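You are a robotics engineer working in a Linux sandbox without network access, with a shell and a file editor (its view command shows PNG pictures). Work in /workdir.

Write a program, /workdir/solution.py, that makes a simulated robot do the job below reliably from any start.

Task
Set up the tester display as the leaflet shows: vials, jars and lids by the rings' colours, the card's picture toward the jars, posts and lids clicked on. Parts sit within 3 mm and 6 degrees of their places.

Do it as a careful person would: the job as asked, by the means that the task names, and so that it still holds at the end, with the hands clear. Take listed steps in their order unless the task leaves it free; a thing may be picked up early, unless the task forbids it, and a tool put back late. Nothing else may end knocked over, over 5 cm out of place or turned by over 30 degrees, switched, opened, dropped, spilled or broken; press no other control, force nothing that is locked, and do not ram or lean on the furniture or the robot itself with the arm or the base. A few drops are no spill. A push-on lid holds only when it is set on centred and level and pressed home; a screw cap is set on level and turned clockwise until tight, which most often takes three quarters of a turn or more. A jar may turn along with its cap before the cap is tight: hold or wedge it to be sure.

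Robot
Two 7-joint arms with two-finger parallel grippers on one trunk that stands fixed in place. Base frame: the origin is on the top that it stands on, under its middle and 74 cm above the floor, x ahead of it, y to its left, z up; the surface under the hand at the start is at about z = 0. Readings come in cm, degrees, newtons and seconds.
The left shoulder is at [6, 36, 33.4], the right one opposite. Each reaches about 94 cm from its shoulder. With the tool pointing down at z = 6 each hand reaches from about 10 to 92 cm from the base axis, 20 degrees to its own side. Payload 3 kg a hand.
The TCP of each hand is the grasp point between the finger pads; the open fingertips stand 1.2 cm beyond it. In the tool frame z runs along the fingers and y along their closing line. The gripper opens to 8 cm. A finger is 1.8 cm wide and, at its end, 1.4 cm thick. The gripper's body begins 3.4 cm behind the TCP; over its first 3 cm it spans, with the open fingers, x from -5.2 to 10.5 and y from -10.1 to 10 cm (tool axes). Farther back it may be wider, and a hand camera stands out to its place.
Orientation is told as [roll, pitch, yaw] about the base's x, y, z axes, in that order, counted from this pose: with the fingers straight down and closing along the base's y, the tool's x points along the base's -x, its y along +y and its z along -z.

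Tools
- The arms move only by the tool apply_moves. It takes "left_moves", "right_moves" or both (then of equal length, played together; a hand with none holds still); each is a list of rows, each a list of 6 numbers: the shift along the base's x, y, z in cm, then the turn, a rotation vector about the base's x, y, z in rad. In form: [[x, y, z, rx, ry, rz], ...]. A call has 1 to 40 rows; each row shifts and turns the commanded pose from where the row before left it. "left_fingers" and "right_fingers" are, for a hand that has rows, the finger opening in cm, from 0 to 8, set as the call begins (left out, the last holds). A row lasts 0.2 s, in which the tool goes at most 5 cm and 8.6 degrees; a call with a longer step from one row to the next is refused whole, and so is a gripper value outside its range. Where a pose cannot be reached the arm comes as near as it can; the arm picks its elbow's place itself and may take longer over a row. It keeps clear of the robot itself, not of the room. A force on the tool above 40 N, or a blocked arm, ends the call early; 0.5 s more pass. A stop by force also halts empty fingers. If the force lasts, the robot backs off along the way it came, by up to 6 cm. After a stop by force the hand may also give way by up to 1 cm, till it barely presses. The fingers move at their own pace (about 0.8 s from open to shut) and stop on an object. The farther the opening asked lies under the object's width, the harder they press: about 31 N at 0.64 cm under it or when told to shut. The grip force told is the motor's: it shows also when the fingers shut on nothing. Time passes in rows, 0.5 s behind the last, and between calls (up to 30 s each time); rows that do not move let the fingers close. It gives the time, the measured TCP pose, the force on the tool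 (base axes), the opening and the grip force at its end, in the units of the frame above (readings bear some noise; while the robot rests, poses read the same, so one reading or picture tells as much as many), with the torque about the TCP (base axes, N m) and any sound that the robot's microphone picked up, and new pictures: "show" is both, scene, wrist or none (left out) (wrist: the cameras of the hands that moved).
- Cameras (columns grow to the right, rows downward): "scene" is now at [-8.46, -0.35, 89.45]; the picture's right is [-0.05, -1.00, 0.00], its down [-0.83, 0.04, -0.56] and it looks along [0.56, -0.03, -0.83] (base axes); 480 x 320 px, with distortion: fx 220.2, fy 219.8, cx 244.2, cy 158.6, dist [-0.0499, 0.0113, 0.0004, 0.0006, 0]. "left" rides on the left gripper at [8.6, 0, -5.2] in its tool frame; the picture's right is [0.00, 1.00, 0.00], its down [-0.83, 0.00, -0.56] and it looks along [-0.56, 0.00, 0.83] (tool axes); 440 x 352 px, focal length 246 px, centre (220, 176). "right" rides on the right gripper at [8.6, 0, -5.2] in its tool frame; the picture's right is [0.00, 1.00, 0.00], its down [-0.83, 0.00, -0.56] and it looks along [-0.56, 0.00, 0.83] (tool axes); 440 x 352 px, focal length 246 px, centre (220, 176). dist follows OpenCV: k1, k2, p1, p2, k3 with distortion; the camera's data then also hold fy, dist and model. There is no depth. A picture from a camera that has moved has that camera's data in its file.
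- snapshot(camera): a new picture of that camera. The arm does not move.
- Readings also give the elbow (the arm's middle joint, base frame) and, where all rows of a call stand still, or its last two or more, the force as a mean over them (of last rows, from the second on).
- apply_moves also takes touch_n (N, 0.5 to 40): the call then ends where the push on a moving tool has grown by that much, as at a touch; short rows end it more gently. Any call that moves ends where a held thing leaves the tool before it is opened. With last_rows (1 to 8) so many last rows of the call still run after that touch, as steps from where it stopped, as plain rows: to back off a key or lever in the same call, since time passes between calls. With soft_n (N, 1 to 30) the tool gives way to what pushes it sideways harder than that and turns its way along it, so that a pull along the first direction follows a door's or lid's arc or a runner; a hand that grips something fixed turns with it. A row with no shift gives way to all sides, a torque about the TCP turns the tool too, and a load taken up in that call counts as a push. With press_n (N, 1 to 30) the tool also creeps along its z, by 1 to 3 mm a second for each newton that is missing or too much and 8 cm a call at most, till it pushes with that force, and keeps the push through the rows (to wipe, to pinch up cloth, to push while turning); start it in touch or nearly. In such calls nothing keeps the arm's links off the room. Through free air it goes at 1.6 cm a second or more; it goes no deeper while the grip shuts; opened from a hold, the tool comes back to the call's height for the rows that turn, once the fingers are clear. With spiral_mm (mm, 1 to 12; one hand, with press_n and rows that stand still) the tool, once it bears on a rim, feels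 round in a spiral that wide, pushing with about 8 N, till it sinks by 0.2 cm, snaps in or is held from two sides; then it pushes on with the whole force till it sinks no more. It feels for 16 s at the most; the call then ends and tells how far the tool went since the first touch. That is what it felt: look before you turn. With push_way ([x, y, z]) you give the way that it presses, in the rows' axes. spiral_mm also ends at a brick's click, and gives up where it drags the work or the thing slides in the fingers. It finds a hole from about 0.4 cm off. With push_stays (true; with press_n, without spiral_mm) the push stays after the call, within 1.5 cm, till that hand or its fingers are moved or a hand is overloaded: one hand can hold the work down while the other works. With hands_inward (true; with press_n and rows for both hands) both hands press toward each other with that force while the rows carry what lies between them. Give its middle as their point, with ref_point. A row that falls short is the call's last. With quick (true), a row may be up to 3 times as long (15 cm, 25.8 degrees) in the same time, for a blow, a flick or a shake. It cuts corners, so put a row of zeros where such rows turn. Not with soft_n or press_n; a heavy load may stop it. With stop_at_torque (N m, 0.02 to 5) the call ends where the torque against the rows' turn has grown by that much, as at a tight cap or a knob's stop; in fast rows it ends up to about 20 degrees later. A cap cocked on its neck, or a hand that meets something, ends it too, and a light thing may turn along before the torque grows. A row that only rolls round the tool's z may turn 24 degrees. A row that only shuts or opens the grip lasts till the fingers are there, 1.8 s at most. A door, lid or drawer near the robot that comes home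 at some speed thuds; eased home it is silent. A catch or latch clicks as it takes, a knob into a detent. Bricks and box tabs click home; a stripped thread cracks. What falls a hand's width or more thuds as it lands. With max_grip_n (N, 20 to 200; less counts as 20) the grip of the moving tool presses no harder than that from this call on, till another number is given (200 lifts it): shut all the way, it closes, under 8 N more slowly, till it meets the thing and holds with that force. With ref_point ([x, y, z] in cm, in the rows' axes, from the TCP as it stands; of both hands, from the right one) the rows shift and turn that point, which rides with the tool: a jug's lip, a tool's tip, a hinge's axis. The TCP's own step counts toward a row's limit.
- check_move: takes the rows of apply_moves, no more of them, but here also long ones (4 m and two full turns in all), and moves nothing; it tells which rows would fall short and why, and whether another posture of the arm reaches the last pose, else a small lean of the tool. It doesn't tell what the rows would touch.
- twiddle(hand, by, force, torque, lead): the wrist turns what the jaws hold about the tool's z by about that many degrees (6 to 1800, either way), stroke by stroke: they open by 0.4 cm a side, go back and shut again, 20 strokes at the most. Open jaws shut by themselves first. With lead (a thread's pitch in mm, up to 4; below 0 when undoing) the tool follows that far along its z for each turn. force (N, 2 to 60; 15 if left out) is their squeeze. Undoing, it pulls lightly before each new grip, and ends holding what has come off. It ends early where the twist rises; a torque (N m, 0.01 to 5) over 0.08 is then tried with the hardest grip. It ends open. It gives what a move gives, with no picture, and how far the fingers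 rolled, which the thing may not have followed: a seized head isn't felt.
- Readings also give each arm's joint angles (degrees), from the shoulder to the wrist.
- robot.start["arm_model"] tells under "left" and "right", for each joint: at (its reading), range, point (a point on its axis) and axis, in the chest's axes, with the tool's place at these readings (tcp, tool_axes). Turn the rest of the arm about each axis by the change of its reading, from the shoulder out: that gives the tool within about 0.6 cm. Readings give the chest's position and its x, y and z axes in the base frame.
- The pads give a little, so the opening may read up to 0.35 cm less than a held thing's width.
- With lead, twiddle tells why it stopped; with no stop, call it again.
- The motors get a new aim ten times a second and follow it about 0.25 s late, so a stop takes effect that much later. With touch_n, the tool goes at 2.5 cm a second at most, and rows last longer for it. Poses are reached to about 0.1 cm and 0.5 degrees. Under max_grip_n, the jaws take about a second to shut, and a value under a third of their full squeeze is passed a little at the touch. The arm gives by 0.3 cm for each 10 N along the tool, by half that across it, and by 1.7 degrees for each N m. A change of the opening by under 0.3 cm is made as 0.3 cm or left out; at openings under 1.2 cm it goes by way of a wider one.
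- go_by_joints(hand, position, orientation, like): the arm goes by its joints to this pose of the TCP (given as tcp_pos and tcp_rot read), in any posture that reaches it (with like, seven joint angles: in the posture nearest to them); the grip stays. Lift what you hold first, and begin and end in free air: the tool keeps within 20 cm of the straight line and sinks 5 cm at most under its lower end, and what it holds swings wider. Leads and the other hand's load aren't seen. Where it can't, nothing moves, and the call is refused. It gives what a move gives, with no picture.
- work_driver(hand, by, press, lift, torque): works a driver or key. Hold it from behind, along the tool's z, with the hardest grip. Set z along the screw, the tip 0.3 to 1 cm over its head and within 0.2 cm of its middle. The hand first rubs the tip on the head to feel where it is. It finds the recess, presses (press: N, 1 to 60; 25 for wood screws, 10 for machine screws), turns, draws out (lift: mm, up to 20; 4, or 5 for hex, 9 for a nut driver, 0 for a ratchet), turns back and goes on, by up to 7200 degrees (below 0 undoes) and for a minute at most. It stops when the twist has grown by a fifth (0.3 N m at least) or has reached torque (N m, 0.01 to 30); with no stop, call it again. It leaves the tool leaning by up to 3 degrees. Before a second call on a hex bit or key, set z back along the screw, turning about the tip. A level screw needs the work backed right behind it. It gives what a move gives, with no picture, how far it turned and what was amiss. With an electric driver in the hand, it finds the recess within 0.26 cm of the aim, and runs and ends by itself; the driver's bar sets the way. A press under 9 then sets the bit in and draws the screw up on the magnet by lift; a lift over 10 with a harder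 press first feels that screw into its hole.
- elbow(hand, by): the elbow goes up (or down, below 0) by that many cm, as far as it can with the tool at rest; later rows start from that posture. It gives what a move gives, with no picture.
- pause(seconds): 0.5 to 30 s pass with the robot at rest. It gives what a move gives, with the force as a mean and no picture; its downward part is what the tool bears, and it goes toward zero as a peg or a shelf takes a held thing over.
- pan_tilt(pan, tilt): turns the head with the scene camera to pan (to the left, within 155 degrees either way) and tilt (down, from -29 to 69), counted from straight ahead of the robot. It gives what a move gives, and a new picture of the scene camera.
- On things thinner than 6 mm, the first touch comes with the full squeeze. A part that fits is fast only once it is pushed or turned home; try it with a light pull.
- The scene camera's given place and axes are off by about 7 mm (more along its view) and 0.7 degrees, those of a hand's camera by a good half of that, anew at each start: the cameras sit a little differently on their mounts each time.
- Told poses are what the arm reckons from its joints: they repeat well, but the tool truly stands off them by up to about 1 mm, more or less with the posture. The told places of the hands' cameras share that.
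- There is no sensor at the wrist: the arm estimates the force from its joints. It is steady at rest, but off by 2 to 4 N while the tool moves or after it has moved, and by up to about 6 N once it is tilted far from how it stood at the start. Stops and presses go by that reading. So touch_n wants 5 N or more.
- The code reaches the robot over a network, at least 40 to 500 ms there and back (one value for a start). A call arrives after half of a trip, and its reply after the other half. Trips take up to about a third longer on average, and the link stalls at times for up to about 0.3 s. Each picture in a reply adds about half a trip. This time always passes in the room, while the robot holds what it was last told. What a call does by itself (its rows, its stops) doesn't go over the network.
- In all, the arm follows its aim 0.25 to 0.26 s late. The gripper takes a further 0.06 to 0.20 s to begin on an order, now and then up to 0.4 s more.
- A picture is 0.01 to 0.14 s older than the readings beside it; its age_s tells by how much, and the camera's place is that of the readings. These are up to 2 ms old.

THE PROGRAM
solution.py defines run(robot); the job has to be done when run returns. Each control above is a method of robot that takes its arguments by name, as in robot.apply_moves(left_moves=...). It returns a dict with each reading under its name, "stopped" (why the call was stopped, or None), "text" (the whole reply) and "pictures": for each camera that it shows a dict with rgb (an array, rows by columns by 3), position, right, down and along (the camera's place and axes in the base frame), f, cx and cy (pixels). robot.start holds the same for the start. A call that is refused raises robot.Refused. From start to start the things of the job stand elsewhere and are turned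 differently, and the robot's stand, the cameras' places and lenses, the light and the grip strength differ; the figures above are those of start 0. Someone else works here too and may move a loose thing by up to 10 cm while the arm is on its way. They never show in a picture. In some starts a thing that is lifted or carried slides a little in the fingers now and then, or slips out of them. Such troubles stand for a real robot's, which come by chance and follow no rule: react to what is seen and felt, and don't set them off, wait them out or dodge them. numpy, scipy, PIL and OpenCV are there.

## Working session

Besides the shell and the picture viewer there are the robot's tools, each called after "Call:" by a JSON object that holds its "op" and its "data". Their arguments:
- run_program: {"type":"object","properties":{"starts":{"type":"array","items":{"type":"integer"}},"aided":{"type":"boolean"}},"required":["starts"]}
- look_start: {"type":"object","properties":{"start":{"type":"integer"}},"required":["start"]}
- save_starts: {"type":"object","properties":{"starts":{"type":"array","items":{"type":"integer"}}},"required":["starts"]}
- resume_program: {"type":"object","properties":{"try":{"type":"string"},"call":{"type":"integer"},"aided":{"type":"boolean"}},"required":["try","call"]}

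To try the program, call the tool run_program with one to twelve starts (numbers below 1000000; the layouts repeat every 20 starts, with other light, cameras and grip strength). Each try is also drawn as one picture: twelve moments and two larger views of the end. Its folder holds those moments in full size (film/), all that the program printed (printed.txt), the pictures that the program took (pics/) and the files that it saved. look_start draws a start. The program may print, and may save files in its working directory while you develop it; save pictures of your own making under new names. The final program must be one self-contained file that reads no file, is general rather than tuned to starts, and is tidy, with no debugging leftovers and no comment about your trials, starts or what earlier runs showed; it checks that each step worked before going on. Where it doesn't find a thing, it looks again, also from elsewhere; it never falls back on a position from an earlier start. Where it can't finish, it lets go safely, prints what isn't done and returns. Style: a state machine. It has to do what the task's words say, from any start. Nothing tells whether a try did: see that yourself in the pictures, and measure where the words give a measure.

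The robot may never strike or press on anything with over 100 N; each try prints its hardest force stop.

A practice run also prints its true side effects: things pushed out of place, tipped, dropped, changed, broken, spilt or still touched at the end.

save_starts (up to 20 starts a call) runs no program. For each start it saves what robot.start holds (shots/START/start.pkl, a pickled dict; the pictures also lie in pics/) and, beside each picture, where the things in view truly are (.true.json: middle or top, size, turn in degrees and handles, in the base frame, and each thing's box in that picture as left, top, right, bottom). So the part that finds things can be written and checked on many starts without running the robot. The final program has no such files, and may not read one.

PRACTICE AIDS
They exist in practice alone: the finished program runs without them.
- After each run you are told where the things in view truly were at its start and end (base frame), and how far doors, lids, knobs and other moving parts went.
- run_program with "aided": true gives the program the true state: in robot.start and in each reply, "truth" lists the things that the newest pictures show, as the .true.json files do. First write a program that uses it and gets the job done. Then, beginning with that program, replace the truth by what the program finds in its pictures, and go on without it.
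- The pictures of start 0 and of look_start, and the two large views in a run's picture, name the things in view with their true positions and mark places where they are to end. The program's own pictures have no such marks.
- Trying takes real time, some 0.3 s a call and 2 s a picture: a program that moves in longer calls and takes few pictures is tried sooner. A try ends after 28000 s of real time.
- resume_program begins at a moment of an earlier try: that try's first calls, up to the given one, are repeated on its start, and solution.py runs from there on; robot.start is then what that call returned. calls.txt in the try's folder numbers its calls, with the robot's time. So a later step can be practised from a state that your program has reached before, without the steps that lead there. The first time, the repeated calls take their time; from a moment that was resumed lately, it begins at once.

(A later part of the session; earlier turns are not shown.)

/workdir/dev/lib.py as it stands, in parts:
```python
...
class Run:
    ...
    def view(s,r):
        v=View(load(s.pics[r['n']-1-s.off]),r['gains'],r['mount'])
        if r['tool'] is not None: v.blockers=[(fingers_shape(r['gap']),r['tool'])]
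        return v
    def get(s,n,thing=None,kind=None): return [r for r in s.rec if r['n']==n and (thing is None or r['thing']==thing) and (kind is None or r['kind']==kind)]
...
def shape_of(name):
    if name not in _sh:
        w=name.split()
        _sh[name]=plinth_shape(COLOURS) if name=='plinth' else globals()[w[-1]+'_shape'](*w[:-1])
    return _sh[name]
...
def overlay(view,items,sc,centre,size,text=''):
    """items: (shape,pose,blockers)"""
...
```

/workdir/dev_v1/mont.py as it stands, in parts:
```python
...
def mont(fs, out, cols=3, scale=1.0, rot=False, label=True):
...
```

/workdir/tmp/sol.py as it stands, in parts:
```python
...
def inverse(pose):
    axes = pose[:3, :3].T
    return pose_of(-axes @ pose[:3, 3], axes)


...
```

```bash
cd /workdir/runs/027_start47; sed -n 99,107p calls.txt | cut -c1-700; grep -n "^\[10[0-6] " log.txt | cut -c1-600; ls pics | head -40; cd /workdir/dev; cat mont.py; cat p4_arm.py
```

```text
99 182.0 s apply_moves
100 184.0 s apply_moves
101 185.0 s apply_moves
102 186.4 s apply_moves
103 188.0 s apply_moves
104 190.1 s apply_moves
105 190.9 s apply_moves
106 191.0 s snapshot
107 194.0 s apply_moves
206:[100   184s r 238]     apply r 7 {'press_n': 17, 'push_way': [0, 0, -1]} [47.48, -8.42, 7.19] [0.1, 0.2, 12.9] F [-0.9, -2.2, 16.9] g 1.78 J [52, 21, -16, 137, 15, 24, 10] ez 59.99  
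207:[101   185s r 240]     apply r 7 {'press_n': 28, 'push_way': [0, 0, -1]} [47.45, -8.47, 7.09] [0.3, 0.0, 13.0] F [-0.3, -2.0, 0.8] g 1.76 J [51, 21, -16, 137, 15, 23, 10] ez 60.01 STOP stopped in row 2 (right hand): the force on the tool passed its limit at 40 N (the readings are from after the stop); the commanded pose is now the measured one HEARD snap
208:[102   186s r 243]     apply r 4 {'press_n': 2, 'push_way': [0, 0, -1]} [47.45, -8.47, 7.09] [0.3, 0.1, 13.0] F [-0.4, -1.7, 3.0] g 1.76 J [51, 21, -16, 137, 15, 23, 10] ez 60.01  
209:[102   186s r 243] == release post h-0.22 off [0.06 0.05]
210:[103   188s r 246]     apply r 1 {'right_fingers': 2.4} [47.45, -8.51, 7.09] [0.4, 0.0, 12.9] F [-0.1, -2.4, 3.3] g 2.33 J [51, 21, -16, 137, 15, 23, 9] ez 60.01  
211:[104   190s r 249]     apply r 5  [47.41, -8.45, 15.92] [-0.5, 0.9, 13.0] F [1.3, 0.2, -6.8] g 2.35 J [54, 8, -20, 137, 5, 36, 17] ez 63.49  
212:[105   191s r 250]     apply r 1  [47.5, -8.49, 16.23] [0.4, 0.2, 13.0] F [0.9, 0.6, -8.1] g 2.35 J [54, 8, -20, 138, 5, 35, 16] ez 63.59  
213:[105   191s r 250] == verify post h-0.22 off [0.07 0.02]
214:[106   191s r 250]     pic 24 right
215:[106   191s r 251]   match 24 plinth q0.02 v0.90 (52.51,-0.40,-0.02) y-167.3 t0.1 d [-0.06 -0.37 -0.08]
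216:[106   191s r 252]   find 24 plinth q0.00 v0.00 
000_left.json
000_left.png
000_right.json
000_right.png
000_scene.json
000_scene.png
006_scene.json
006_scene.png
010_left.json
010_left.png
015_left.json
015_left.png
020_left.json
020_left.png
025_left.json
025_left.png
032_right.json
032_right.png
037_right.json
037_right.png
042_right.json
042_right.png
047_right.json
047_right.png
051_scene.json
051_scene.png
054_left.json
054_left.png
061_right.json
061_right.png
066_right.json
066_right.png
072_left.json
072_left.png
078_left.json
078_left.png
080_left.json
080_left.png
089_left.json
089_left.png
import sys, cv2, numpy as np, glob
def mont(fs, out, cols=3, scale=1.0, rot=False, label=True):
    ims=[]
    for f in fs:
        im=cv2.imread(f) if isinstance(f,str) else f
        if rot: im=im[::-1,::-1].copy()
        if im.shape[:2]!=(352,440) and isinstance(f,str): im=cv2.resize(im,(440,352))
        if scale!=1: im=cv2.resize(im,None,fx=scale,fy=scale,interpolation=cv2.INTER_CUBIC)
        if label and isinstance(f,str): cv2.putText(im,f.split('/')[-1][:-4],(4,16),0,0.5,(0,0,255),1)
        ims.append(im)
    while len(ims)%cols: ims.append(np.zeros_like(ims[0]))
    cv2.imwrite(out,np.vstack([np.hstack(ims[i:i+cols]) for i in range(0,len(ims),cols)]))
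if __name__=='__main__':
    run=sys.argv[1]; a,b=int(sys.argv[2]),int(sys.argv[3])
    cols=int(sys.argv[4]) if len(sys.argv)>4 else 3
    sc=float(sys.argv[5]) if len(sys.argv)>5 else 1
    fs=sorted(glob.glob(glob.glob(f'/workdir/runs/{run}*')[0]+'/pics/*.png'))
    fs=[f for f in fs if not f.split('/')[-1].startswith('000')][a:b]
    mont(fs,sys.argv[6] if len(sys.argv)>6 else '/workdir/tmp/a.png',cols,sc,rot=len(sys.argv)>7)


# ------------------------------------------------------------------------------------- arms

FLYING_HEIGHT = 34.0                # above everything on the table
PARTS_HEIGHT = 19.0                 # above the parts and the display
STILL = np.zeros((1, 6))


class Trouble(Exception):
    """A step did not work out."""


def heading_of(tool):
    return float(np.degrees(np.arctan2(-tool[0, 1], tool[1, 1])))


class Arm:
    """One arm: its kinematics, its latest readings and its plain moves."""

    def __init__(self, robot, name):
        self.robot, self.name = robot, name
        model = robot.start["arm_model"][name]
        chest = pose_of(robot.start["chest position"], np.array(robot.start["chest axes"]).T)
        self.zero, self.limits = np.array(model["at"]), np.array(model["range"])
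        self.axes, self.points = unit(model["axis"]) @ chest[:3, :3].T, apply(chest, model["point"])
        self.tool = chest @ pose_of(model["tcp"], Rotation.from_matrix(np.array(model["tool_axes"]).T).as_matrix())
        self.shoulder = self.points[1]
        self.gains, self.mount = np.ones(3), np.eye(4)
        self.held = self.hold = None        # the thing in the fingers, and its pose in the tool's frame
        self.parked = self.heard_click = False
        self.read(robot.start)
        self.aim = self.pose                # the commanded pose, which the tool follows within a dead band

    def read(self, reply):
        def reading(key):
            return np.array(reply[f"{self.name}_{key}"], float)

        self.pose = pose_of(reading("tcp_pos"), turn("xyz", reading("tcp_rot")) @ TOOL_DOWN)
        self.joints, self.force, self.gap = reading("joint angles"), reading("wrist_force"), float(reading("finger_gap"))
        self.heard_click |= any(sound in str(reply.get("heard")) for sound in ("snap", "click"))
        if self.held:
            self.held.pose = self.pose @ self.hold
        return reply

    def forward(self, joints):
        """The tool's pose at these joint angles, and each joint's axis and a point on it."""
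        moved, axes, points = np.eye(4), [], []
        for axis, point, angle in zip(self.axes, self.points, np.radians(joints - self.zero)):
            axes.append(moved[:3, :3] @ axis)
            points.append(apply(moved, point))
            spin = cv2.Rodrigues(axis * angle)[0]
            moved = moved @ pose_of(point - spin @ point, spin)
        return moved @ self.tool, np.array(axes), np.array(points)

    def bearing_of(self, tool):
        wrist = apply(tool, (0, 0, -20)) - self.shoulder
        return float(np.degrees(np.arctan2(wrist[1], wrist[0])))

    def solve(self, goal):
        """The joint angles that reach a tool pose with the elbow up, or None."""
        joints = np.array([self.bearing_of(goal) * self.axes[0, 2], 15, 0, 115, 0, 55, 0])
        joints[6] = (heading_of(goal) - heading_of(self.forward(joints)[0])) * np.sign(self.axes[6, 2])
        moving = [0, 1, 3, 4, 5, 6]
        for _ in range(20):
            tool, axes, points = self.forward(joints)
            error = twist_between(tool, goal) * [1, 1, 1, 30, 30, 30]
            if np.abs(error).max() < 0.1:
                joints[6] = wrap(joints[6] - self.limits[6].mean()) + self.limits[6].mean()
                return joints if self.leeway(joints) > 0 else None
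            jacobian = np.hstack([np.cross(axes, tool[:3, 3] - points), 30 * axes])[moving].T
            step = np.linalg.solve(jacobian.T @ jacobian + np.eye(6), jacobian.T @ error)
            joints[moving] += np.degrees(step) / max(1.0, np.abs(step).max() / 0.5)
        return None

    def leeway(self, joints):
        """By how many degrees a posture stays off the joints' limits and off the stretched arm."""
        return min((joints - self.limits[:, 0]).min() - 3, (self.limits[:, 1] - joints).min() - 3, joints[3] - 35)

    def swing(self, start, goal):
        """The change of heading from the tool's present pose to a goal that keeps the wrist in range."""
        change, joints = wrap(heading_of(goal) - heading_of(start)), self.solve(goal)
        if joints is None:
            return change
        likely = self.bearing_of(goal) - self.bearing_of(start) + (joints[6] - self.joints[6]) * np.sign(self.axes[6, 2])
        return likely + wrap(change - likely)

    def line(self, start, goal, step=4.0, angle=8.0):
        """Tool poses from `start` to `goal`, at most `step` cm and `angle` degrees apart."""
        swing = self.swing(start, goal)
        rest = twist_between(start, pose_of(goal[:3, 3], turn("z", -swing) @ goal[:3, :3]))
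        count = int(max(np.linalg.norm(rest[:3]) / step, (abs(swing) + np.degrees(np.linalg.norm(rest[3:]))) / angle)) + 1
        return [nudged(nudged(start, share * rest), [0, 0, 0, 0, 0, share * np.radians(swing)])
                for share in np.linspace(0, 1, count + 1)]

    def play(self, rows, fingers=None, **options):
        if fingers is not None:
            options[f"{self.name}_fingers"] = float(np.clip(fingers, 0, 8))
        self.parked = False
        for first in range(0, len(rows), 40):
            batch = np.array(rows[first:first + 40])
            reply = self.read(self.robot.apply_moves(**{f"{self.name}_moves": batch.tolist()}, **options))
            for row in batch:
                self.aim = nudged(self.aim, row)
            if reply["stopped"] or "press_n" in options or self.miss(self.aim) > 0.5:
                self.aim = self.pose
                break
        return reply

    def steer(self, goal, step=4.0, **options):
        poses = self.line(self.aim, goal, step)
        return self.play([twist_between(*pair) for pair in zip(poses, poses[1:])], **options)

    def miss(self, goal):
        twist = twist_between(self.pose, goal)
        return np.linalg.norm(twist[:3]) + 10 * np.linalg.norm(twist[3:])

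    def glide(self, goal, step=4.0, **options):
        """Goes straight to a pose through free air."""
        for _ in range(2):
            reply = self.steer(goal, step, **options)
            if reply["stopped"]:
                raise Trouble(f"the {self.name} hand was stopped: {reply['stopped']}")
            if self.miss(goal) < 0.5:
                return
        raise Trouble(f"the {self.name} hand does not reach its goal")

    def rise(self, height, step=4.0):
        """Goes up to a height, straight for as long as it is among the parts."""
        if self.pose[2, 3] < height - 0.5:
            goal = self.within_reach(self.aim, height)
            if self.pose[2, 3] < PARTS_HEIGHT < height and self.miss(raised(goal, self.pose[2, 3])) > 1.0:
                self.glide(self.within_reach(self.aim, PARTS_HEIGHT), step)
            self.glide(goal, step)

    def within_reach(self, tool, height):
        """The tool pose at another height, drawn off the other shoulder and into the arm's range if need be."""
        away = (tool[:3, 3] - self.shoulder * [1, -1, 1]) * [1, 1, 0]
        tool = shifted(raised(tool, height), (height > PARTS_HEIGHT) * max(0.0, 28 - np.linalg.norm(away)) * unit(away))
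        outward = (tool[:3, 3] - self.shoulder) * [1, 1, 0]
        poses = [shifted(tool, share * (55 * unit(outward) - outward)) for share in np.linspace(0, 0.6, 7)]
        return next((pose for pose in poses if self.solve(pose) is not None), tool)

    def go_by_joints(self, goal, joints):
        orientation = Rotation.from_matrix(goal[:3, :3] @ TOOL_DOWN).as_euler("xyz", degrees=True)
        self.read(self.robot.go_by_joints(hand=self.name, position=goal[:3, 3].tolist(),
                                          orientation=orientation.tolist(), like=joints.tolist()))
        self.aim, self.parked = goal if self.miss(goal) < 0.5 else self.pose, False

    def fly(self, goal):
        """Takes the empty hand over everything to above a goal, and the elbow up; a refused swing goes in two."""
        self.rise(FLYING_HEIGHT)
        above = self.within_reach(goal, max(FLYING_HEIGHT, goal[2, 3]))
        joints = self.solve(above)
        if joints is None:
            raise Trouble(f"the {self.name} hand has no posture for its goal")
        try:
            self.go_by_joints(above, joints)
        except self.robot.Refused:
            halfway = (self.joints + joints) / 2
            self.go_by_joints(self.within_reach(self.forward(halfway)[0], FLYING_HEIGHT + 4), halfway)
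            self.glide(above)

    def park(self):
        """Swings the arm out to its own side."""
        if not self.parked:
            bearing = 35 * np.sign(self.shoulder[1])
            place = self.shoulder * [1, 1, 0] + turn("z", bearing) @ [44, 0, 42]
            self.fly(pose_of(place, tool_axes(bearing)))
            self.parked = True

    def set_fingers(self, opening):
        self.play(STILL, fingers=opening)

    def touch_down(self, goal, newtons=7.0, step=0.25):
        """Goes toward a pose until it touches something; tells whether it did."""
        return bool(self.steer(goal, step, touch_n=newtons)["stopped"])

    def lower(self, goal):
        """Goes down to a pose through air that should be free, ready to stop at a touch."""
        self.glide(goal, step=0.5, touch_n=15)

    def press(self, newtons, seconds, **options):
        """Keeps up a downward push of that strength."""
        self.play(STILL.repeat(round(5 * seconds), axis=0), press_n=newtons, push_way=[0, 0, -1], **options)

    def picture(self):
        return self.robot.snapshot(camera=self.name)["pictures"][self.name]

    def view(self, picture=None):
        view = View(picture or self.picture(), self.gains, self.mount)
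        view.blockers = [(fingers_shape(self.gap), self.pose)]
        return view
```

```bash
cd /workdir/dev; ls /workdir/runs/027_start47/pics | grep png | sed -n 23,30p; python3 - <<'EOF'
from mont import mont
import glob
fs=sorted(glob.glob('/workdir/runs/027_start47/pics/*.png'))
fs=[f for f in fs if not f.split('/')[-1].startswith('000')]
mont(fs[21:24]+[fs[17]],'/workdir/tmp/a.png',2,1.5)
EOF
```

```text
108_right.png
110_right.png
117_right.png
119_right.png
130_right.png
136_left.png
142_right.png
148_left.png
```

View /workdir/tmp/a.png

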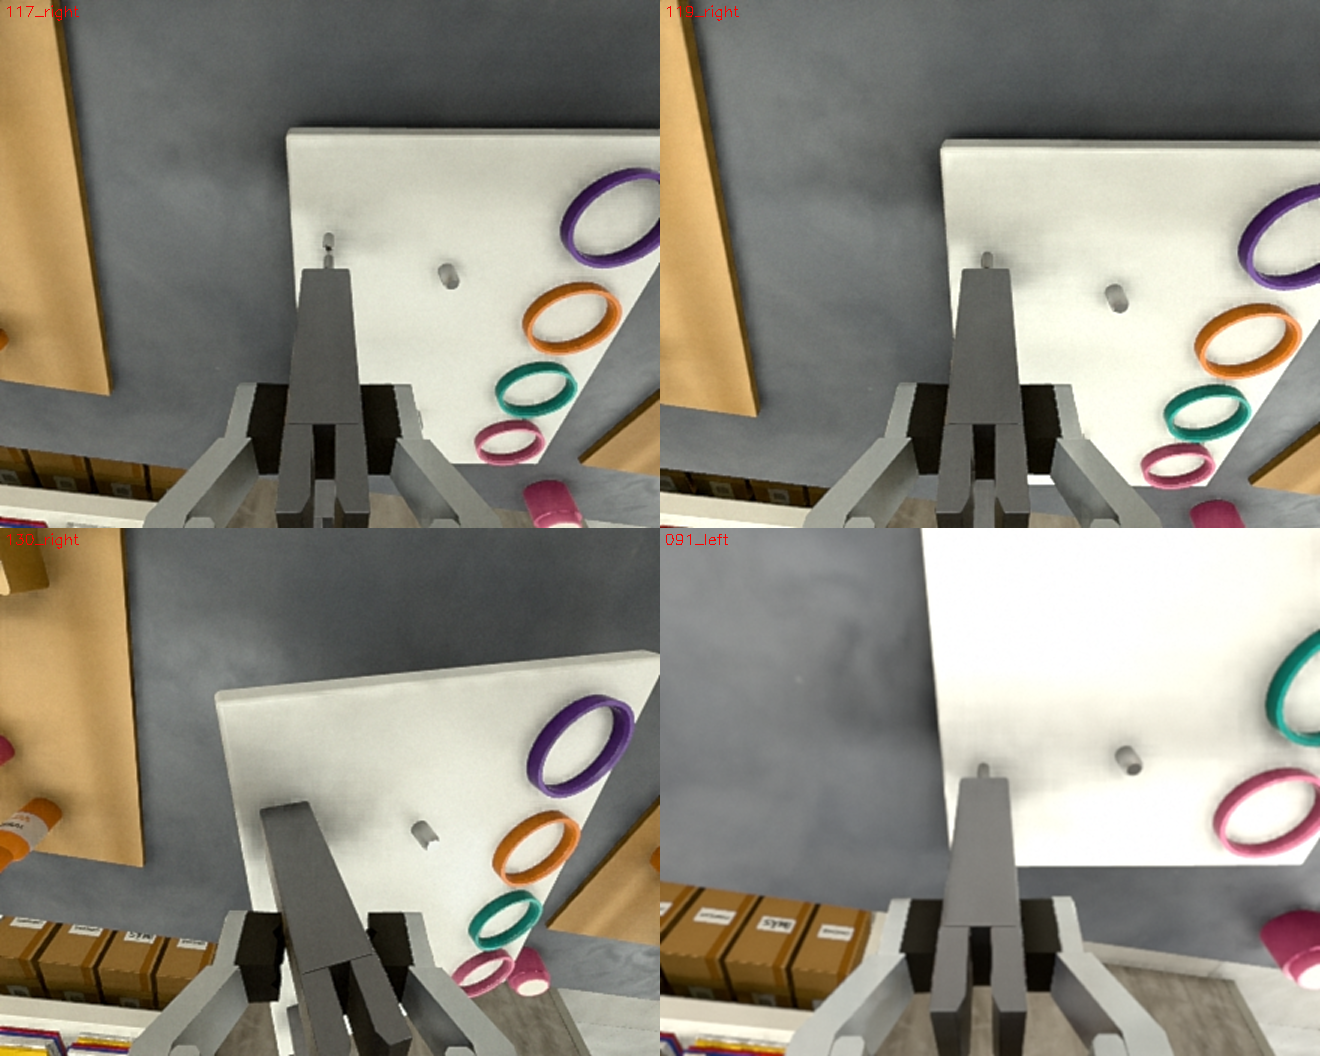

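```bash
cd /workdir/runs/027_start42; n=$(grep -n "== carry" log.txt | head -1 | cut -d: -f1); sed -n "$((n)),$((n+22))p" log.txt | cut -c1-230; echo ....; n=$(grep -n "TROUBLE" log.txt | head -1 | cut -d: -f1); sed -n "$((n-26)),$((n+28))p" log.txt | cut -c1-230; grep -n "== press" log.txt
```

```text
[ 80   138s r 152] == carry post 
[ 81   139s r 153]     apply l 1  [52.01, 40.47, 11.72] [0.0, 0.0, -90.0] F [0.4, 0.6, 0.3] g 1.81 J [-5, 9, -1, 145, 0, 26, -96] ez 63.3  
[ 82   143s r 159]     apply l 16  [56.24, -5.47, 11.7] [-0.1, 0.1, -107.2] F [0.0, 0.3, -1.5] g 1.81 J [27, 34, 13, 104, -11, 43, -61] ez 54.92  
[ 83   144s r 160]     apply l 3 {'touch_n': 15} [56.22, -5.48, 10.78] [-0.1, 0.0, -107.2] F [0.4, 0.5, -0.1] g 1.81 J [27, 35, 13, 104, -11, 42, -60] ez 54.51  
[ 83   144s r 160] == align post 
[ 84   144s r 161]     pic 20 left
[ 84   144s r 163]   held post q0.68 v1.00 meas [ 0.   -0.03  0.08  0.29  1.72 -0.15] sd [0.11 0.08 0.1  0.6  0.77 0.67] used [-0.02 -0.    0.03  0.04  0.37 -0.04]
[ 84   144s r 163]   match 20 plinth q0.98 v0.39 (51.25,3.24,0.00) y-106.9 t0.2 d [-0.18  0.07  0.01]
[ 85   146s r 166]     apply l 4 {'touch_n': 15} [56.11, -5.28, 9.25] [0.0, -0.3, -106.9] F [-1.1, 0.8, 0.4] g 1.81 J [27, 37, 13, 104, -12, 40, -60] ez 53.9  
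[ 86   146s r 167]     pic 21 left
[ 86   146s r 168]   held post q0.71 v1.00 meas [ 0.01 -0.01 -0.04 -0.    0.15 -0.08] sd [0.11 0.08 0.1  0.59 0.74 0.77] used [ 0.   -0.   -0.02 -0.    0.03 -0.01]
[ 86   146s r 168]   match 21 plinth q0.98 v0.35 (51.28,3.23,0.05) y-106.9 t0.1 d [ 0.02 -0.02  0.05]
[ 86   146s r 168] == insert post 
[ 87   148s r 171]     apply l 1  [56.12, -5.32, 8.8] [0.0, -0.2, -106.9] F [-0.4, 0.2, 0.2] g 1.81 J [27, 37, 13, 104, -12, 40, -60] ez 53.69  
[ 88   149s r 172]     apply l 1  [56.11, -5.42, 8.66] [0.0, -0.2, -106.9] F [0.5, -0.2, 0.1] g 1.81 J [28, 38, 13, 104, -12, 40, -60] ez 53.61  
[ 89   151s r 176]     apply l 7 {'touch_n': 7.0} [56.13, -5.47, 7.51] [0.0, -0.2, -106.9] F [-0.3, 1.3, 1.9] g 1.81 J [28, 39, 13, 104, -12, 39, -60] ez 53.01 STOP stopped in row 7 (left hand): the force on the tool changed by as
[ 89   151s r 176] == press post h0.11 off [ 0.06 -0.02]
[ 90   153s r 180]     apply l 7 {'press_n': 17, 'push_way': [0, 0, -1]} [56.17, -5.49, 7.48] [-0.2, -0.2, -106.9] F [-5.3, 4.0, 17.0] g 1.81 J [28, 39, 13, 103, -12, 39, -60] ez 52.9  
[ 91   155s r 183]     apply l 7 {'press_n': 28, 'push_way': [0, 0, -1]} [56.12, -5.54, 7.36] [0.2, -0.2, -106.9] F [-11.6, 7.6, 26.6] g 1.81 J [28, 39, 12, 103, -12, 39, -59] ez 52.91  HEARD snap
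[ 92   157s r 185]     apply l 4 {'press_n': 2, 'push_way': [0, 0, -1]} [56.09, -5.53, 7.35] [0.4, -0.3, -106.9] F [-1.4, -1.5, 2.3] g 1.81 J [28, 39, 13, 104, -13, 38, -59] ez 52.91  
[ 92   157s r 185] == release post h-0.05 off [ 0.05 -0.1 ]
[ 93   158s r 186]     apply l 1 {'left_fingers': 2.4} [56.07, -5.46, 7.27] [0.0, -0.2, -106.9] F [-0.6, -0.5, -0.6] g 2.39 J [28, 39, 13, 104, -12, 39, -60] ez 52.91  
[ 94   159s r 187]     apply l 5  [56.06, -5.42, 16.24] [0.0, -0.3, -106.8] F [0.0, -0.1, -0.1] g 2.39 J [26, 30, 15, 104, -10, 47, -61] ez 56.9  
....
[101   168s r 197] == grasp post 
[102   170s r 199]     apply l 9 {'touch_n': 9} [40.91, 40.35, 6.56] [-0.1, -0.1, -90.2] F [0.0, 0.2, -0.9] g 3.09 J [-5, 7, -2, 164, 2, 10, -99] ez 63.79  
[103   171s r 201]     apply l 1 {'left_fingers': 0.0} [40.91, 40.35, 6.57] [-0.1, -0.1, -90.2] F [0.1, 0.2, -0.7] g 1.81 J [-5, 7, -2, 164, 2, 10, -99] ez 63.79  
[104   173s r 203]     apply l 4  [40.94, 40.35, 9.55] [-0.1, -0.1, -90.2] F [-0.2, 0.9, -0.3] g 1.81 J [-5, 0, -2, 165, 0, 16, -98] ez 65.0  
[104   173s r 203] == carry post 
[105   174s r 204]     apply l 1  [40.88, 40.33, 11.79] [-0.2, -0.1, -90.2] F [-0.4, 0.9, -0.3] g 1.81 J [-5, -5, -2, 165, 0, 21, -97] ez 65.59  
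[106   177s r 209]     apply l 13  [60.03, 7.87, 11.81] [0.1, 0.1, -106.7] F [0.8, 0.3, -0.4] g 1.81 J [16, 28, 11, 114, -9, 38, -73] ez 57.5  
[107   178s r 211]     apply l 3 {'touch_n': 15} [60.04, 7.83, 10.84] [0.1, 0.1, -106.7] F [0.4, -0.1, -0.4] g 1.81 J [17, 29, 11, 114, -9, 37, -73] ez 57.1  
[107   178s r 211] == align post 
[108   178s r 211]     pic 25 left
[108   178s r 212]   held post q0.67 v1.00 meas [-0.83 -0.09  1.04  0.55 -9.73  0.71] sd [0.12 0.08 0.12 0.61 0.64 0.64] used [-0.83 -0.09  1.04  0.55 -9.73  0.71]
[108   178s r 213]   match 25 plinth q0.97 v0.75 (51.27,3.21,0.03) y-106.7 t0.3 d [ 0.01 -0.04  0.06]
[109   180s r 216]     apply l 1  [60.01, 7.85, 11.79] [0.1, 0.1, -106.7] F [-1.4, 0.6, -0.5] g 1.81 J [16, 28, 11, 114, -9, 38, -73] ez 57.49  
[110   181s r 218]     apply l 2  [59.97, 7.54, 11.85] [0.8, 9.6, -106.0] F [-0.4, 0.2, -2.0] g 1.81 J [24, 28, 6, 112, -19, 42, -63] ez 57.3  
[111   182s r 220]     apply l 3 {'touch_n': 15} [59.97, 7.49, 10.33] [0.8, 9.5, -106.0] F [1.4, -0.2, 0.9] g 1.81 J [24, 30, 6, 112, -19, 41, -62] ez 56.59  
[112   182s r 221]     pic 26 left
[112   182s r 222]   match 26 plinth q0.96 v0.73 (51.30,3.20,0.02) y-106.8 t0.2 d [ 0.03 -0.01 -0.01]
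[112   182s r 222] == insert post 
[113   184s r 224]     apply l 1  [59.97, 7.4, 9.94] [0.8, 9.5, -106.0] F [1.7, 1.3, 0.3] g 1.81 J [24, 31, 6, 112, -19, 40, -62] ez 56.41  
[114   185s r 225]     apply l 1  [59.95, 7.49, 9.83] [0.8, 9.5, -106.0] F [1.4, 1.7, -0.2] g 1.81 J [24, 31, 6, 112, -19, 40, -62] ez 56.39  
[115   187s r 229]     apply l 7 {'touch_n': 7.0} [59.98, 7.48, 8.43] [0.8, 9.5, -106.0] F [-0.5, -0.1, 0.0] g 1.81 J [24, 32, 5, 112, -20, 39, -62] ez 55.69 STOP stopped in row 7 (left hand): the force on the tool changed by as m
[115   187s r 229] == press post h-0.10 off [-0.02  0.01]
[116   189s r 232]     apply l 7 {'press_n': 17, 'push_way': [0, 0, -1]} [60.07, 7.41, 8.39] [0.8, 9.5, -106.0] F [-4.3, 2.1, 15.9] g 1.81 J [24, 33, 6, 112, -20, 39, -62] ez 55.61  
[117   191s r 235]     apply l 7 {'press_n': 28, 'push_way': [0, 0, -1]} [60.17, 7.38, 8.37] [0.9, 9.6, -106.0] F [-5.7, 3.6, 27.5] g 1.81 J [24, 33, 5, 111, -20, 39, -61] ez 55.49  
[118   193s r 238]     apply l 7 {'press_n': 30, 'push_way': [0, 0, -1]} [60.19, 7.36, 8.36] [0.8, 9.6, -106.0] F [-5.8, 4.1, 29.4] g 1.81 J [24, 33, 5, 111, -20, 39, -61] ez 55.49  
[119   194s r 241]     apply l 4 {'press_n': 2, 'push_way': [0, 0, -1]} [60.0, 7.47, 8.37] [0.9, 9.4, -106.0] F [0.2, 0.5, 2.1] g 1.81 J [24, 32, 6, 112, -20, 39, -61] ez 55.71  
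[119   194s r 241] !! TROUBLE press post it does not click
[119   194s r 241] == recover post h-0.17 off [ 0.01 -0.02]
[120   195s r 242]     apply l 1  [59.99, 7.47, 8.37] [0.9, 9.4, -106.0] F [0.2, 0.3, 2.2] g 1.81 J [24, 32, 6, 112, -20, 39, -61] ez 55.71  
[121   196s r 244]     apply l 2  [59.95, 7.52, 9.79] [0.8, 9.5, -106.0] F [0.5, 0.6, 0.3] g 1.81 J [24, 31, 6, 112, -20, 40, -62] ez 56.31  
[121   196s r 244] == carry post 
[122   197s r 245]     apply l 1  [59.95, 7.52, 11.87] [0.8, 9.5, -106.0] F [0.0, 0.9, 0.3] g 1.81 J [23, 28, 6, 112, -19, 42, -63] ez 57.3  
[123   202s r 253]     apply l 23  [60.23, 8.2, 11.8] [0.2, 9.9, 74.1] F [-0.8, -0.2, -1.5] g 1.81 J [39, 28, -14, 114, 26, 39, 81] ez 57.49  
[123   202s r 253] == align post 
[124   202s r 254]     pic 27 left
[124   202s r 255]   match 27 plinth q0.99 v0.52 (51.29,3.21,0.01) y-106.9 t0.1 d [-0.    0.01 -0.02]
[125   205s r 259]     apply l 4 {'touch_n': 15} [60.26, 8.19, 10.23] [0.2, 9.9, 73.9] F [-0.7, -0.2, -0.6] g 1.81 J [38, 30, -13, 114, 27, 38, 80] ez 56.7  
[126   205s r 259]     pic 28 left
[126   205s r 260]   match 28 plinth q0.99 v0.44 (51.31,3.21,-0.00) y-106.8 t0.2 d [ 0.01  0.   -0.01]
[126   205s r 260] == insert post 
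[127   207s r 263]     apply l 1  [60.26, 8.21, 9.69] [0.8, 10.0, 74.0] F [-1.1, -0.6, -1.1] g 1.81 J [38, 31, -12, 114, 27, 38, 79] ez 56.41  
[128   208s r 264]     apply l 1  [60.29, 8.33, 9.6] [0.7, 10.0, 74.0] F [0.3, 0.1, 0.1] g 1.81 J [38, 31, -12, 114, 27, 38, 79] ez 56.41  
[129   210s r 267]     apply l 7 {'touch_n': 7.0} [60.28, 8.19, 8.18] [0.7, 10.2, 74.0] F [-0.6, -0.3, 3.7] g 1.81 J [37, 33, -12, 113, 28, 37, 78] ez 55.69  
[129   210s r 267] == press post h-0.28 off [ 0.02 -0.14]
[130   212s r 271]     apply l 7 {'press_n': 17, 'push_way': [0, 0, -1]} [60.38, 8.23, 8.19] [0.7, 10.4, 74.0] F [-2.9, 1.9, 17.4] g 1.81 J [37, 33, -12, 113, 28, 37, 78] ez 55.6  
[131   214s r 274]     apply l 7 {'press_n': 28, 'push_way': [0, 0, -1]} [60.55, 8.21, 8.14] [0.7, 10.4, 74.0] F [-5.3, 4.9, 27.8] g 1.81 J [37, 33, -12, 113, 28, 37, 78] ez 55.49  
[132   215s r 277]     apply l 7 {'press_n': 30, 'push_way': [0, 0, -1]} [60.56, 8.29, 8.12] [0.6, 10.5, 73.9] F [-4.5, 4.4, 29.8] g 1.81 J [37, 33, -11, 113, 28, 37, 78] ez 55.5  
[133   217s r 279]     apply l 4 {'press_n': 2, 'push_way': [0, 0, -1]} [60.32, 8.3, 8.13] [0.6, 10.1, 74.0] F [0.7, -0.3, 3.2] g 1.81 J [37, 33, -12, 113, 28, 36, 78] ez 55.69  
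[133   217s r 279] !! TROUBLE press post it does not click
[133   217s r 279] == recover post h-0.33 off [ 0.08 -0.02]
[134   218s r 280]     apply l 1  [60.32, 8.3, 8.13] [0.6, 10.1, 74.0] F [0.6, 0.0, 3.2] g 1.81 J [37, 33, -12, 113, 28, 36, 78] ez 55.69  
[135   219s r 282]     apply l 2  [60.26, 8.23, 9.55] [0.7, 10.0, 74.0] F [-0.3, -0.2, 0.7] g 1.81 J [38, 31, -12, 114, 27, 38, 79] ez 56.4  
[135   219s r 282] == carry post 
[136   220s r 283]     apply l 1  [60.17, 8.28, 11.82] [0.7, 10.0, 74.0] F [0.8, 0.0, -2.6] g 1.81 J [38, 28, -13, 114, 26, 40, 81] ez 57.49  
[137   225s r 290]     apply l 23  [60.0, 7.33, 11.8] [0.4, 9.4, -105.6] F [0.3, 0.9, -1.6] g 1.81 J [21, 29, 9, 112, -20, 43, -62] ez 57.11  
169:[ 89   151s r 176] == press post h0.11 off [ 0.06 -0.02]
214:[115   187s r 229] == press post h-0.10 off [-0.02  0.01]
236:[129   210s r 267] == press post h-0.28 off [ 0.02 -0.14]
258:[143   232s r 303] == press post h-0.33 off [0.05 0.02]
281:[157   255s r 343] == press post h-0.30 off [-0.03  0.07]
304:[172   278s r 387] == press post h-0.41 off [ 0.07 -0.01]
326:[186   301s r 430] == press post h-0.44 off [0.1  0.12]
349:[201   324s r 471] == press post h-0.55 off [-0.12  0.01]
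377:[219   351s r 518] == press post h-0.15 off [-0.1  -0.07]
```

```bash
cd /workdir/dev; python3 - <<'EOF'
from lib import *
R=Run('027_start42')
ims=[]
for n in (20,25,26,27):
    rs=R.get(n); r=rs[0]; v=R.view(r)
    h=R.get(n,kind='held')
    pose=h[0]['pose'] if h else r['tool']@inverse(R.get(25,kind='held')[0]['tool'])@R.get(25,kind='held')[0]['pose']
    ims.append(overlay(v,[(shape_of('post'),pose,[])],3,(220,250),(640,600),str(n)))
mont(ims,'/workdir/tmp/a.png',2)
EOF
cd /workdir/runs/027_start43; n=$(grep -n "TROUBLE" log.txt | head -1 | cut -d: -f1); sed -n "$((n-62)),$((n+8))p" log.txt | cut -c1-230
```

```text
[171   296s r 382]     go_by l 0  [52.74, -27.37, 33.99] [-0.1, -9.8, -74.3] F [0.4, 1.0, -0.4] g 7.96 J [51, 43, 3, 56, 1, 72, -22] ez 50.9  
[172   298s r 384]     apply l 5 {'left_fingers': 8.0} [54.25, -29.46, 16.92] [-0.2, -9.9, -74.4] F [-0.4, 0.3, -0.4] g 7.96 J [52, 56, 2, 58, 3, 57, -23] ez 44.01  
[173   298s r 385]     pic 40 left
[173   298s r 385]   match 40 orange vial q0.96 v1.00 (54.21,-29.66,0.59) y1.3 t1.1 d [-0.09 -0.18 -0.01]
[173   298s r 385]   plan orange vial (54.25,-29.55,0.64) y0.5 t0.5 ('left', (3.6, 2.2, 0.0, 0.0, 10, 0.0, 0.0), -75, -90, np.float64(1.18)) 0.1s
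[174   300s r 387]     apply l 6 {'left_fingers': 3.5} [54.22, -29.54, 9.08] [-0.1, -9.9, -74.4] F [0.3, 1.1, -0.3] g 3.52 J [52, 64, 2, 56, 3, 51, -23] ez 40.1  
[175   300s r 388]     pic 41 left
[175   300s r 388]   match 41 orange vial q0.89 v1.00 (54.23,-29.74,0.55) y0.5 t1.6 d [-0.02 -0.19 -0.09]
[175   300s r 388] == grasp orange vial 
[176   303s r 390]     apply l 10 {'touch_n': 9} [54.2, -29.48, 4.23] [-0.1, -9.9, -74.4] F [-0.2, 0.3, 0.5] g 3.52 J [52, 69, 2, 53, 2, 48, -23] ez 36.92  
[177   304s r 392]     apply l 1 {'left_fingers': 0.0} [54.2, -29.48, 4.23] [-0.1, -9.9, -74.4] F [-0.4, 0.3, 0.7] g 2.09 J [52, 69, 2, 53, 2, 48, -23] ez 36.92  
[178   306s r 394]     apply l 4  [54.14, -29.49, 7.13] [-0.1, -9.9, -74.4] F [1.1, 1.4, -1.0] g 2.09 J [52, 66, 2, 56, 2, 50, -23] ez 39.01  
[178   306s r 394] == carry orange vial 
[179   308s r 398]     apply l 5  [54.17, -29.53, 21.42] [-0.1, -9.9, -74.4] F [0.6, 0.8, -1.1] g 2.09 J [51, 54, 3, 56, 2, 62, -22] ez 45.4  
[180   310s r 402]     apply l 8  [51.04, -7.24, 21.44] [-0.1, -9.8, -89.6] F [0.0, 0.3, 0.3] g 2.09 J [37, 18, 6, 115, 8, 41, -53] ez 60.9  
[181   315s r 408]     apply l 21 {'touch_n': 15} [51.06, -7.26, 11.4] [-0.1, -9.8, -89.6] F [0.2, 0.2, 0.4] g 2.09 J [36, 28, 7, 116, 8, 29, -54] ez 57.2  
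[181   315s r 408] == align orange vial 
[182   315s r 409]     pic 42 left
[182   315s r 409]   held orange vial q0.93 v0.66 meas [-0.1   0.   -0.01 -0.04 -1.59  0.02] sd [0.12 0.07 0.09 0.68 0.75 0.89] used [-0.03 -0.   -0.01 -0.01 -0.34  0.  ]
[182   315s r 409]   match 42 plinth q0.97 v0.38 (54.01,-6.17,-0.01) y177.1 t0.2 d [-0.03  0.02  0.05]
[182   315s r 410]   match 42 riser q0.83 v0.92 (53.89,-7.53,1.45) y177.3 t0.1 d [-0.04  0.04  0.06]
[183   318s r 412]     apply l 4 {'touch_n': 15} [51.0, -7.25, 9.82] [-0.1, -9.3, -89.6] F [0.2, 0.5, 0.0] g 2.09 J [38, 30, 5, 116, 9, 28, -55] ez 56.52  
[184   318s r 413]     pic 43 left
[184   318s r 413]   held orange vial q0.90 v0.67 meas [-0.15  0.02  0.05  0.09 -0.22 -0.  ] sd [0.12 0.07 0.09 0.69 0.79 0.89] used [-0.04  0.01  0.01  0.02 -0.02 -0.  ]
[184   318s r 413]   match 43 plinth q0.96 v0.37 (54.02,-6.15,0.01) y177.2 t0.2 d [0.02 0.02 0.02]
[184   318s r 413]   match 43 riser q0.79 v0.83 (53.90,-7.51,1.46) y177.3 t0.1 d [-0. -0. -0.]
[184   318s r 413] == insert orange vial 
[185   319s r 415]     apply l 1  [51.02, -7.11, 9.39] [-0.1, -9.3, -89.6] F [0.3, -0.4, 0.7] g 2.09 J [38, 31, 5, 116, 9, 28, -55] ez 56.28  
[186   320s r 416]     apply l 1  [51.0, -7.23, 9.26] [-0.1, -9.3, -89.6] F [0.1, 0.4, 0.4] g 2.09 J [38, 31, 5, 115, 9, 28, -55] ez 56.19  
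[187   322s r 420]     apply l 8 {'touch_n': 7.0} [50.98, -7.27, 7.85] [-0.1, -9.3, -89.6] F [0.8, 0.3, 2.5] g 2.09 J [38, 33, 5, 115, 9, 26, -55] ez 55.49 STOP stopped in row 8 (left hand): the force on the tool changed by as muc
[187   322s r 420] == release orange vial h-0.00 off [-0.03 -0.02]
[188   324s r 422]     apply l 1 {'left_fingers': 2.8000000000000003} [50.97, -7.27, 7.84] [-0.1, -9.3, -89.6] F [0.7, -0.1, 1.9] g 2.81 J [38, 33, 5, 115, 9, 26, -55] ez 55.49  
[189   325s r 423]     apply l 5  [51.0, -7.21, 17.54] [-0.1, -9.3, -89.6] F [-0.1, 0.6, -0.5] g 2.81 J [37, 22, 6, 116, 8, 37, -53] ez 59.69  
[189   325s r 423] == verify orange vial h-0.01 off [-0.04 -0.02]
[190   325s r 424]     pic 44 left
[190   325s r 424]   match 44 plinth q0.99 v0.38 (54.02,-6.18,-0.01) y177.1 t0.2 d [-0.01 -0.03 -0.02]
[190   325s r 424]   match 44 riser q0.88 v0.93 (53.89,-7.51,1.46) y177.2 t0.2 d [-0.01  0.03  0.02]
[190   325s r 425]   match 44 orange vial q0.98 v0.83 (50.97,-7.44,4.21) y-89.8 t1.4 d [-0.02 -0.06 -0.04]
[190   325s r 425] == choose_part orange vial 
[190   325s r 425]   plan pink vial (65.89,-33.02,-0.01) y-27.9 t1.5 ('right', (3.6, 2.2, 0.0, 0.0, 10, 0.0, 0.0), 152, -133, np.float64(1.46)) 0.3s
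[190   325s r 427]   plan teal vial (67.46,-48.52,0.05) y2.5 t0.8 ('right', (3.9, 2.2, 0.0, 0.0, -38, 0.0, 0.9), 3, 62, np.float64(2.18)) 2.1s
[190   325s r 427]   plan purple vial (66.14,-42.36,0.04) y-7.1 t0.3 ('right', (3.6, 2.2, 0.0, 0.0, 10, 0.0, 0.0), -52, -52, np.float64(1.67)) 0.5s
[190   325s r 427] == approach pink vial 
[190   325s r 428]   plan pink vial (65.89,-33.02,-0.01) y-27.9 t1.5 ('right', (3.6, 2.2, 0.0, 0.0, 10, 0.0, 0.0), 152, -133, np.float64(1.46)) 0.3s
[191   331s r 432]     apply l 5  [50.96, -7.19, 34.01] [-0.1, -9.3, -89.6] F [-0.3, 0.4, -1.0] g 2.81 J [36, 9, 6, 107, 7, 58, -51] ez 63.2  
[192   334s r 434]     go_by l 0  [42.01, 61.25, 41.97] [-0.2, 0.1, 35.1] F [-0.1, -0.2, 0.0] g 2.81 J [-34, -22, -1, 128, 0, 73, 0] ez 65.8  
[193   338s r 438]     go_by r 0  [65.85, -32.96, 33.99] [0.3, -10.0, 152.2] F [-0.4, -0.4, 1.3] g 4.99 J [-3, 14, 5, 97, 4, 78, -151] ez 62.1  
[194   340s r 440]     apply r 5 {'right_fingers': 8.0} [65.92, -33.0, 16.29] [0.3, -10.0, 152.1] F [0.3, -0.2, 0.3] g 7.98 J [0, 25, 2, 108, 5, 56, -153] ez 58.5  
[195   340s r 440]     pic 45 right
[195   340s r 440]   match 45 pink vial q0.91 v1.00 (65.68,-32.94,0.01) y-28.1 t1.1 d [-0.21  0.08  0.02]
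[195   340s r 441]   plan pink vial (65.76,-32.96,0.01) y-27.3 t0.1 ('right', (3.6, 2.2, 0.0, 0.0, 10, 0.0, 0.0), 153, -132, np.float64(1.48)) 0.2s
[196   342s r 442]     apply r 6 {'right_fingers': 3.5} [65.83, -32.9, 8.49] [0.2, -9.8, 152.6] F [0.0, -1.3, 0.8] g 3.5 J [0, 33, 2, 109, 4, 47, -154] ez 55.41  
[197   342s r 443]     pic 46 right
[197   342s r 443]   match 46 pink vial q0.94 v1.00 (65.62,-32.90,-0.05) y-27.4 t0.5 d [-0.14  0.05 -0.06]
[197   342s r 443] == grasp pink vial 
[198   345s r 446]     apply r 10 {'touch_n': 9} [65.8, -32.97, 3.63] [0.2, -9.8, 152.5] F [0.0, 0.1, 0.9] g 3.5 J [1, 39, 1, 108, 6, 42, -155] ez 52.9  
[199   346s r 447]     apply r 1 {'right_fingers': 0.0} [65.78, -32.97, 3.61] [-0.3, -10.0, 152.6] F [0.1, 0.4, 0.6] g 2.12 J [0, 39, 2, 108, 6, 42, -156] ez 52.89  
[200   348s r 449]     apply r 4  [65.82, -32.98, 6.65] [-0.3, -10.0, 152.6] F [1.8, 0.3, -0.2] g 1.45 J [0, 35, 2, 109, 6, 45, -155] ez 54.51  
[200   348s r 449] == carry pink vial 
[201   350s r 452]     apply r 5  [65.77, -32.95, 21.51] [-0.3, -10.0, 152.7] F [-0.4, -1.0, -0.2] g 1.45 J [-1, 20, 3, 107, 5, 61, -154] ez 60.12  
[202   353s r 458]     apply r 10  [62.75, -8.01, 21.59] [0.0, -10.0, -132.6] F [0.1, -3.4, -0.5] g 1.45 J [13, 28, 17, 97, -12, 66, -193] ez 57.82  
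[203   356s r 466]     apply r 21 {'touch_n': 15} [62.75, -8.09, 17.38] [-0.2, -9.9, -132.7] F [0.2, -2.7, 3.4] g 1.45 J [13, 31, 17, 99, -13, 62, -192] ez 56.51 STOP stopped in row 12 (right hand): the force on the tool changed b
[203   356s r 466] !! TROUBLE carry pink vial the right hand was stopped: stopped in row 12 (right hand): the force on the tool changed by as much as was asked; the commanded pose now lies on the row's line, as far along as the to
[203   356s r 466] == recover pink vial h9.51 off [ 0.13 -0.17]
[204   356s r 467]     apply r 1  [62.75, -8.09, 17.38] [-0.2, -9.9, -132.7] F [0.6, -2.6, 3.2] g 1.45 J [13, 31, 17, 99, -13, 62, -192] ez 56.51  
[205   358s r 470]     apply r 2  [62.66, -8.0, 18.84] [-0.2, -9.8, -132.7] F [0.5, -0.8, -0.6] g 1.43 J [12, 30, 17, 98, -13, 63, -192] ez 57.0  
[205   358s r 470] == carry pink vial 
[206   366s r 489]     apply r 38  [62.31, -7.97, 18.83] [0.2, -10.0, -72.0] F [0.4, 0.0, -0.4] g 1.43 J [61, 29, -36, 107, 8, 51, 95] ez 57.8  
[207   369s r 494]     apply r 15 {'touch_n': 15} [62.37, -7.91, 15.28] [0.3, -9.9, -72.4] F [1.9, 0.7, -0.4] g 1.43 J [60, 32, -34, 108, 10, 47, 95] ez 56.4 STOP stopped in row 10 (right hand): the force on the tool changed by as
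[207   369s r 494] !! TROUBLE carry pink vial the right hand was stopped: stopped in row 10 (right hand): the force on the tool changed by as much as was asked; the commanded pose now lies on the row's line, as far along as the to
[207   369s r 494] == recover pink vial h7.41 off [-0.17 -0.01]
```

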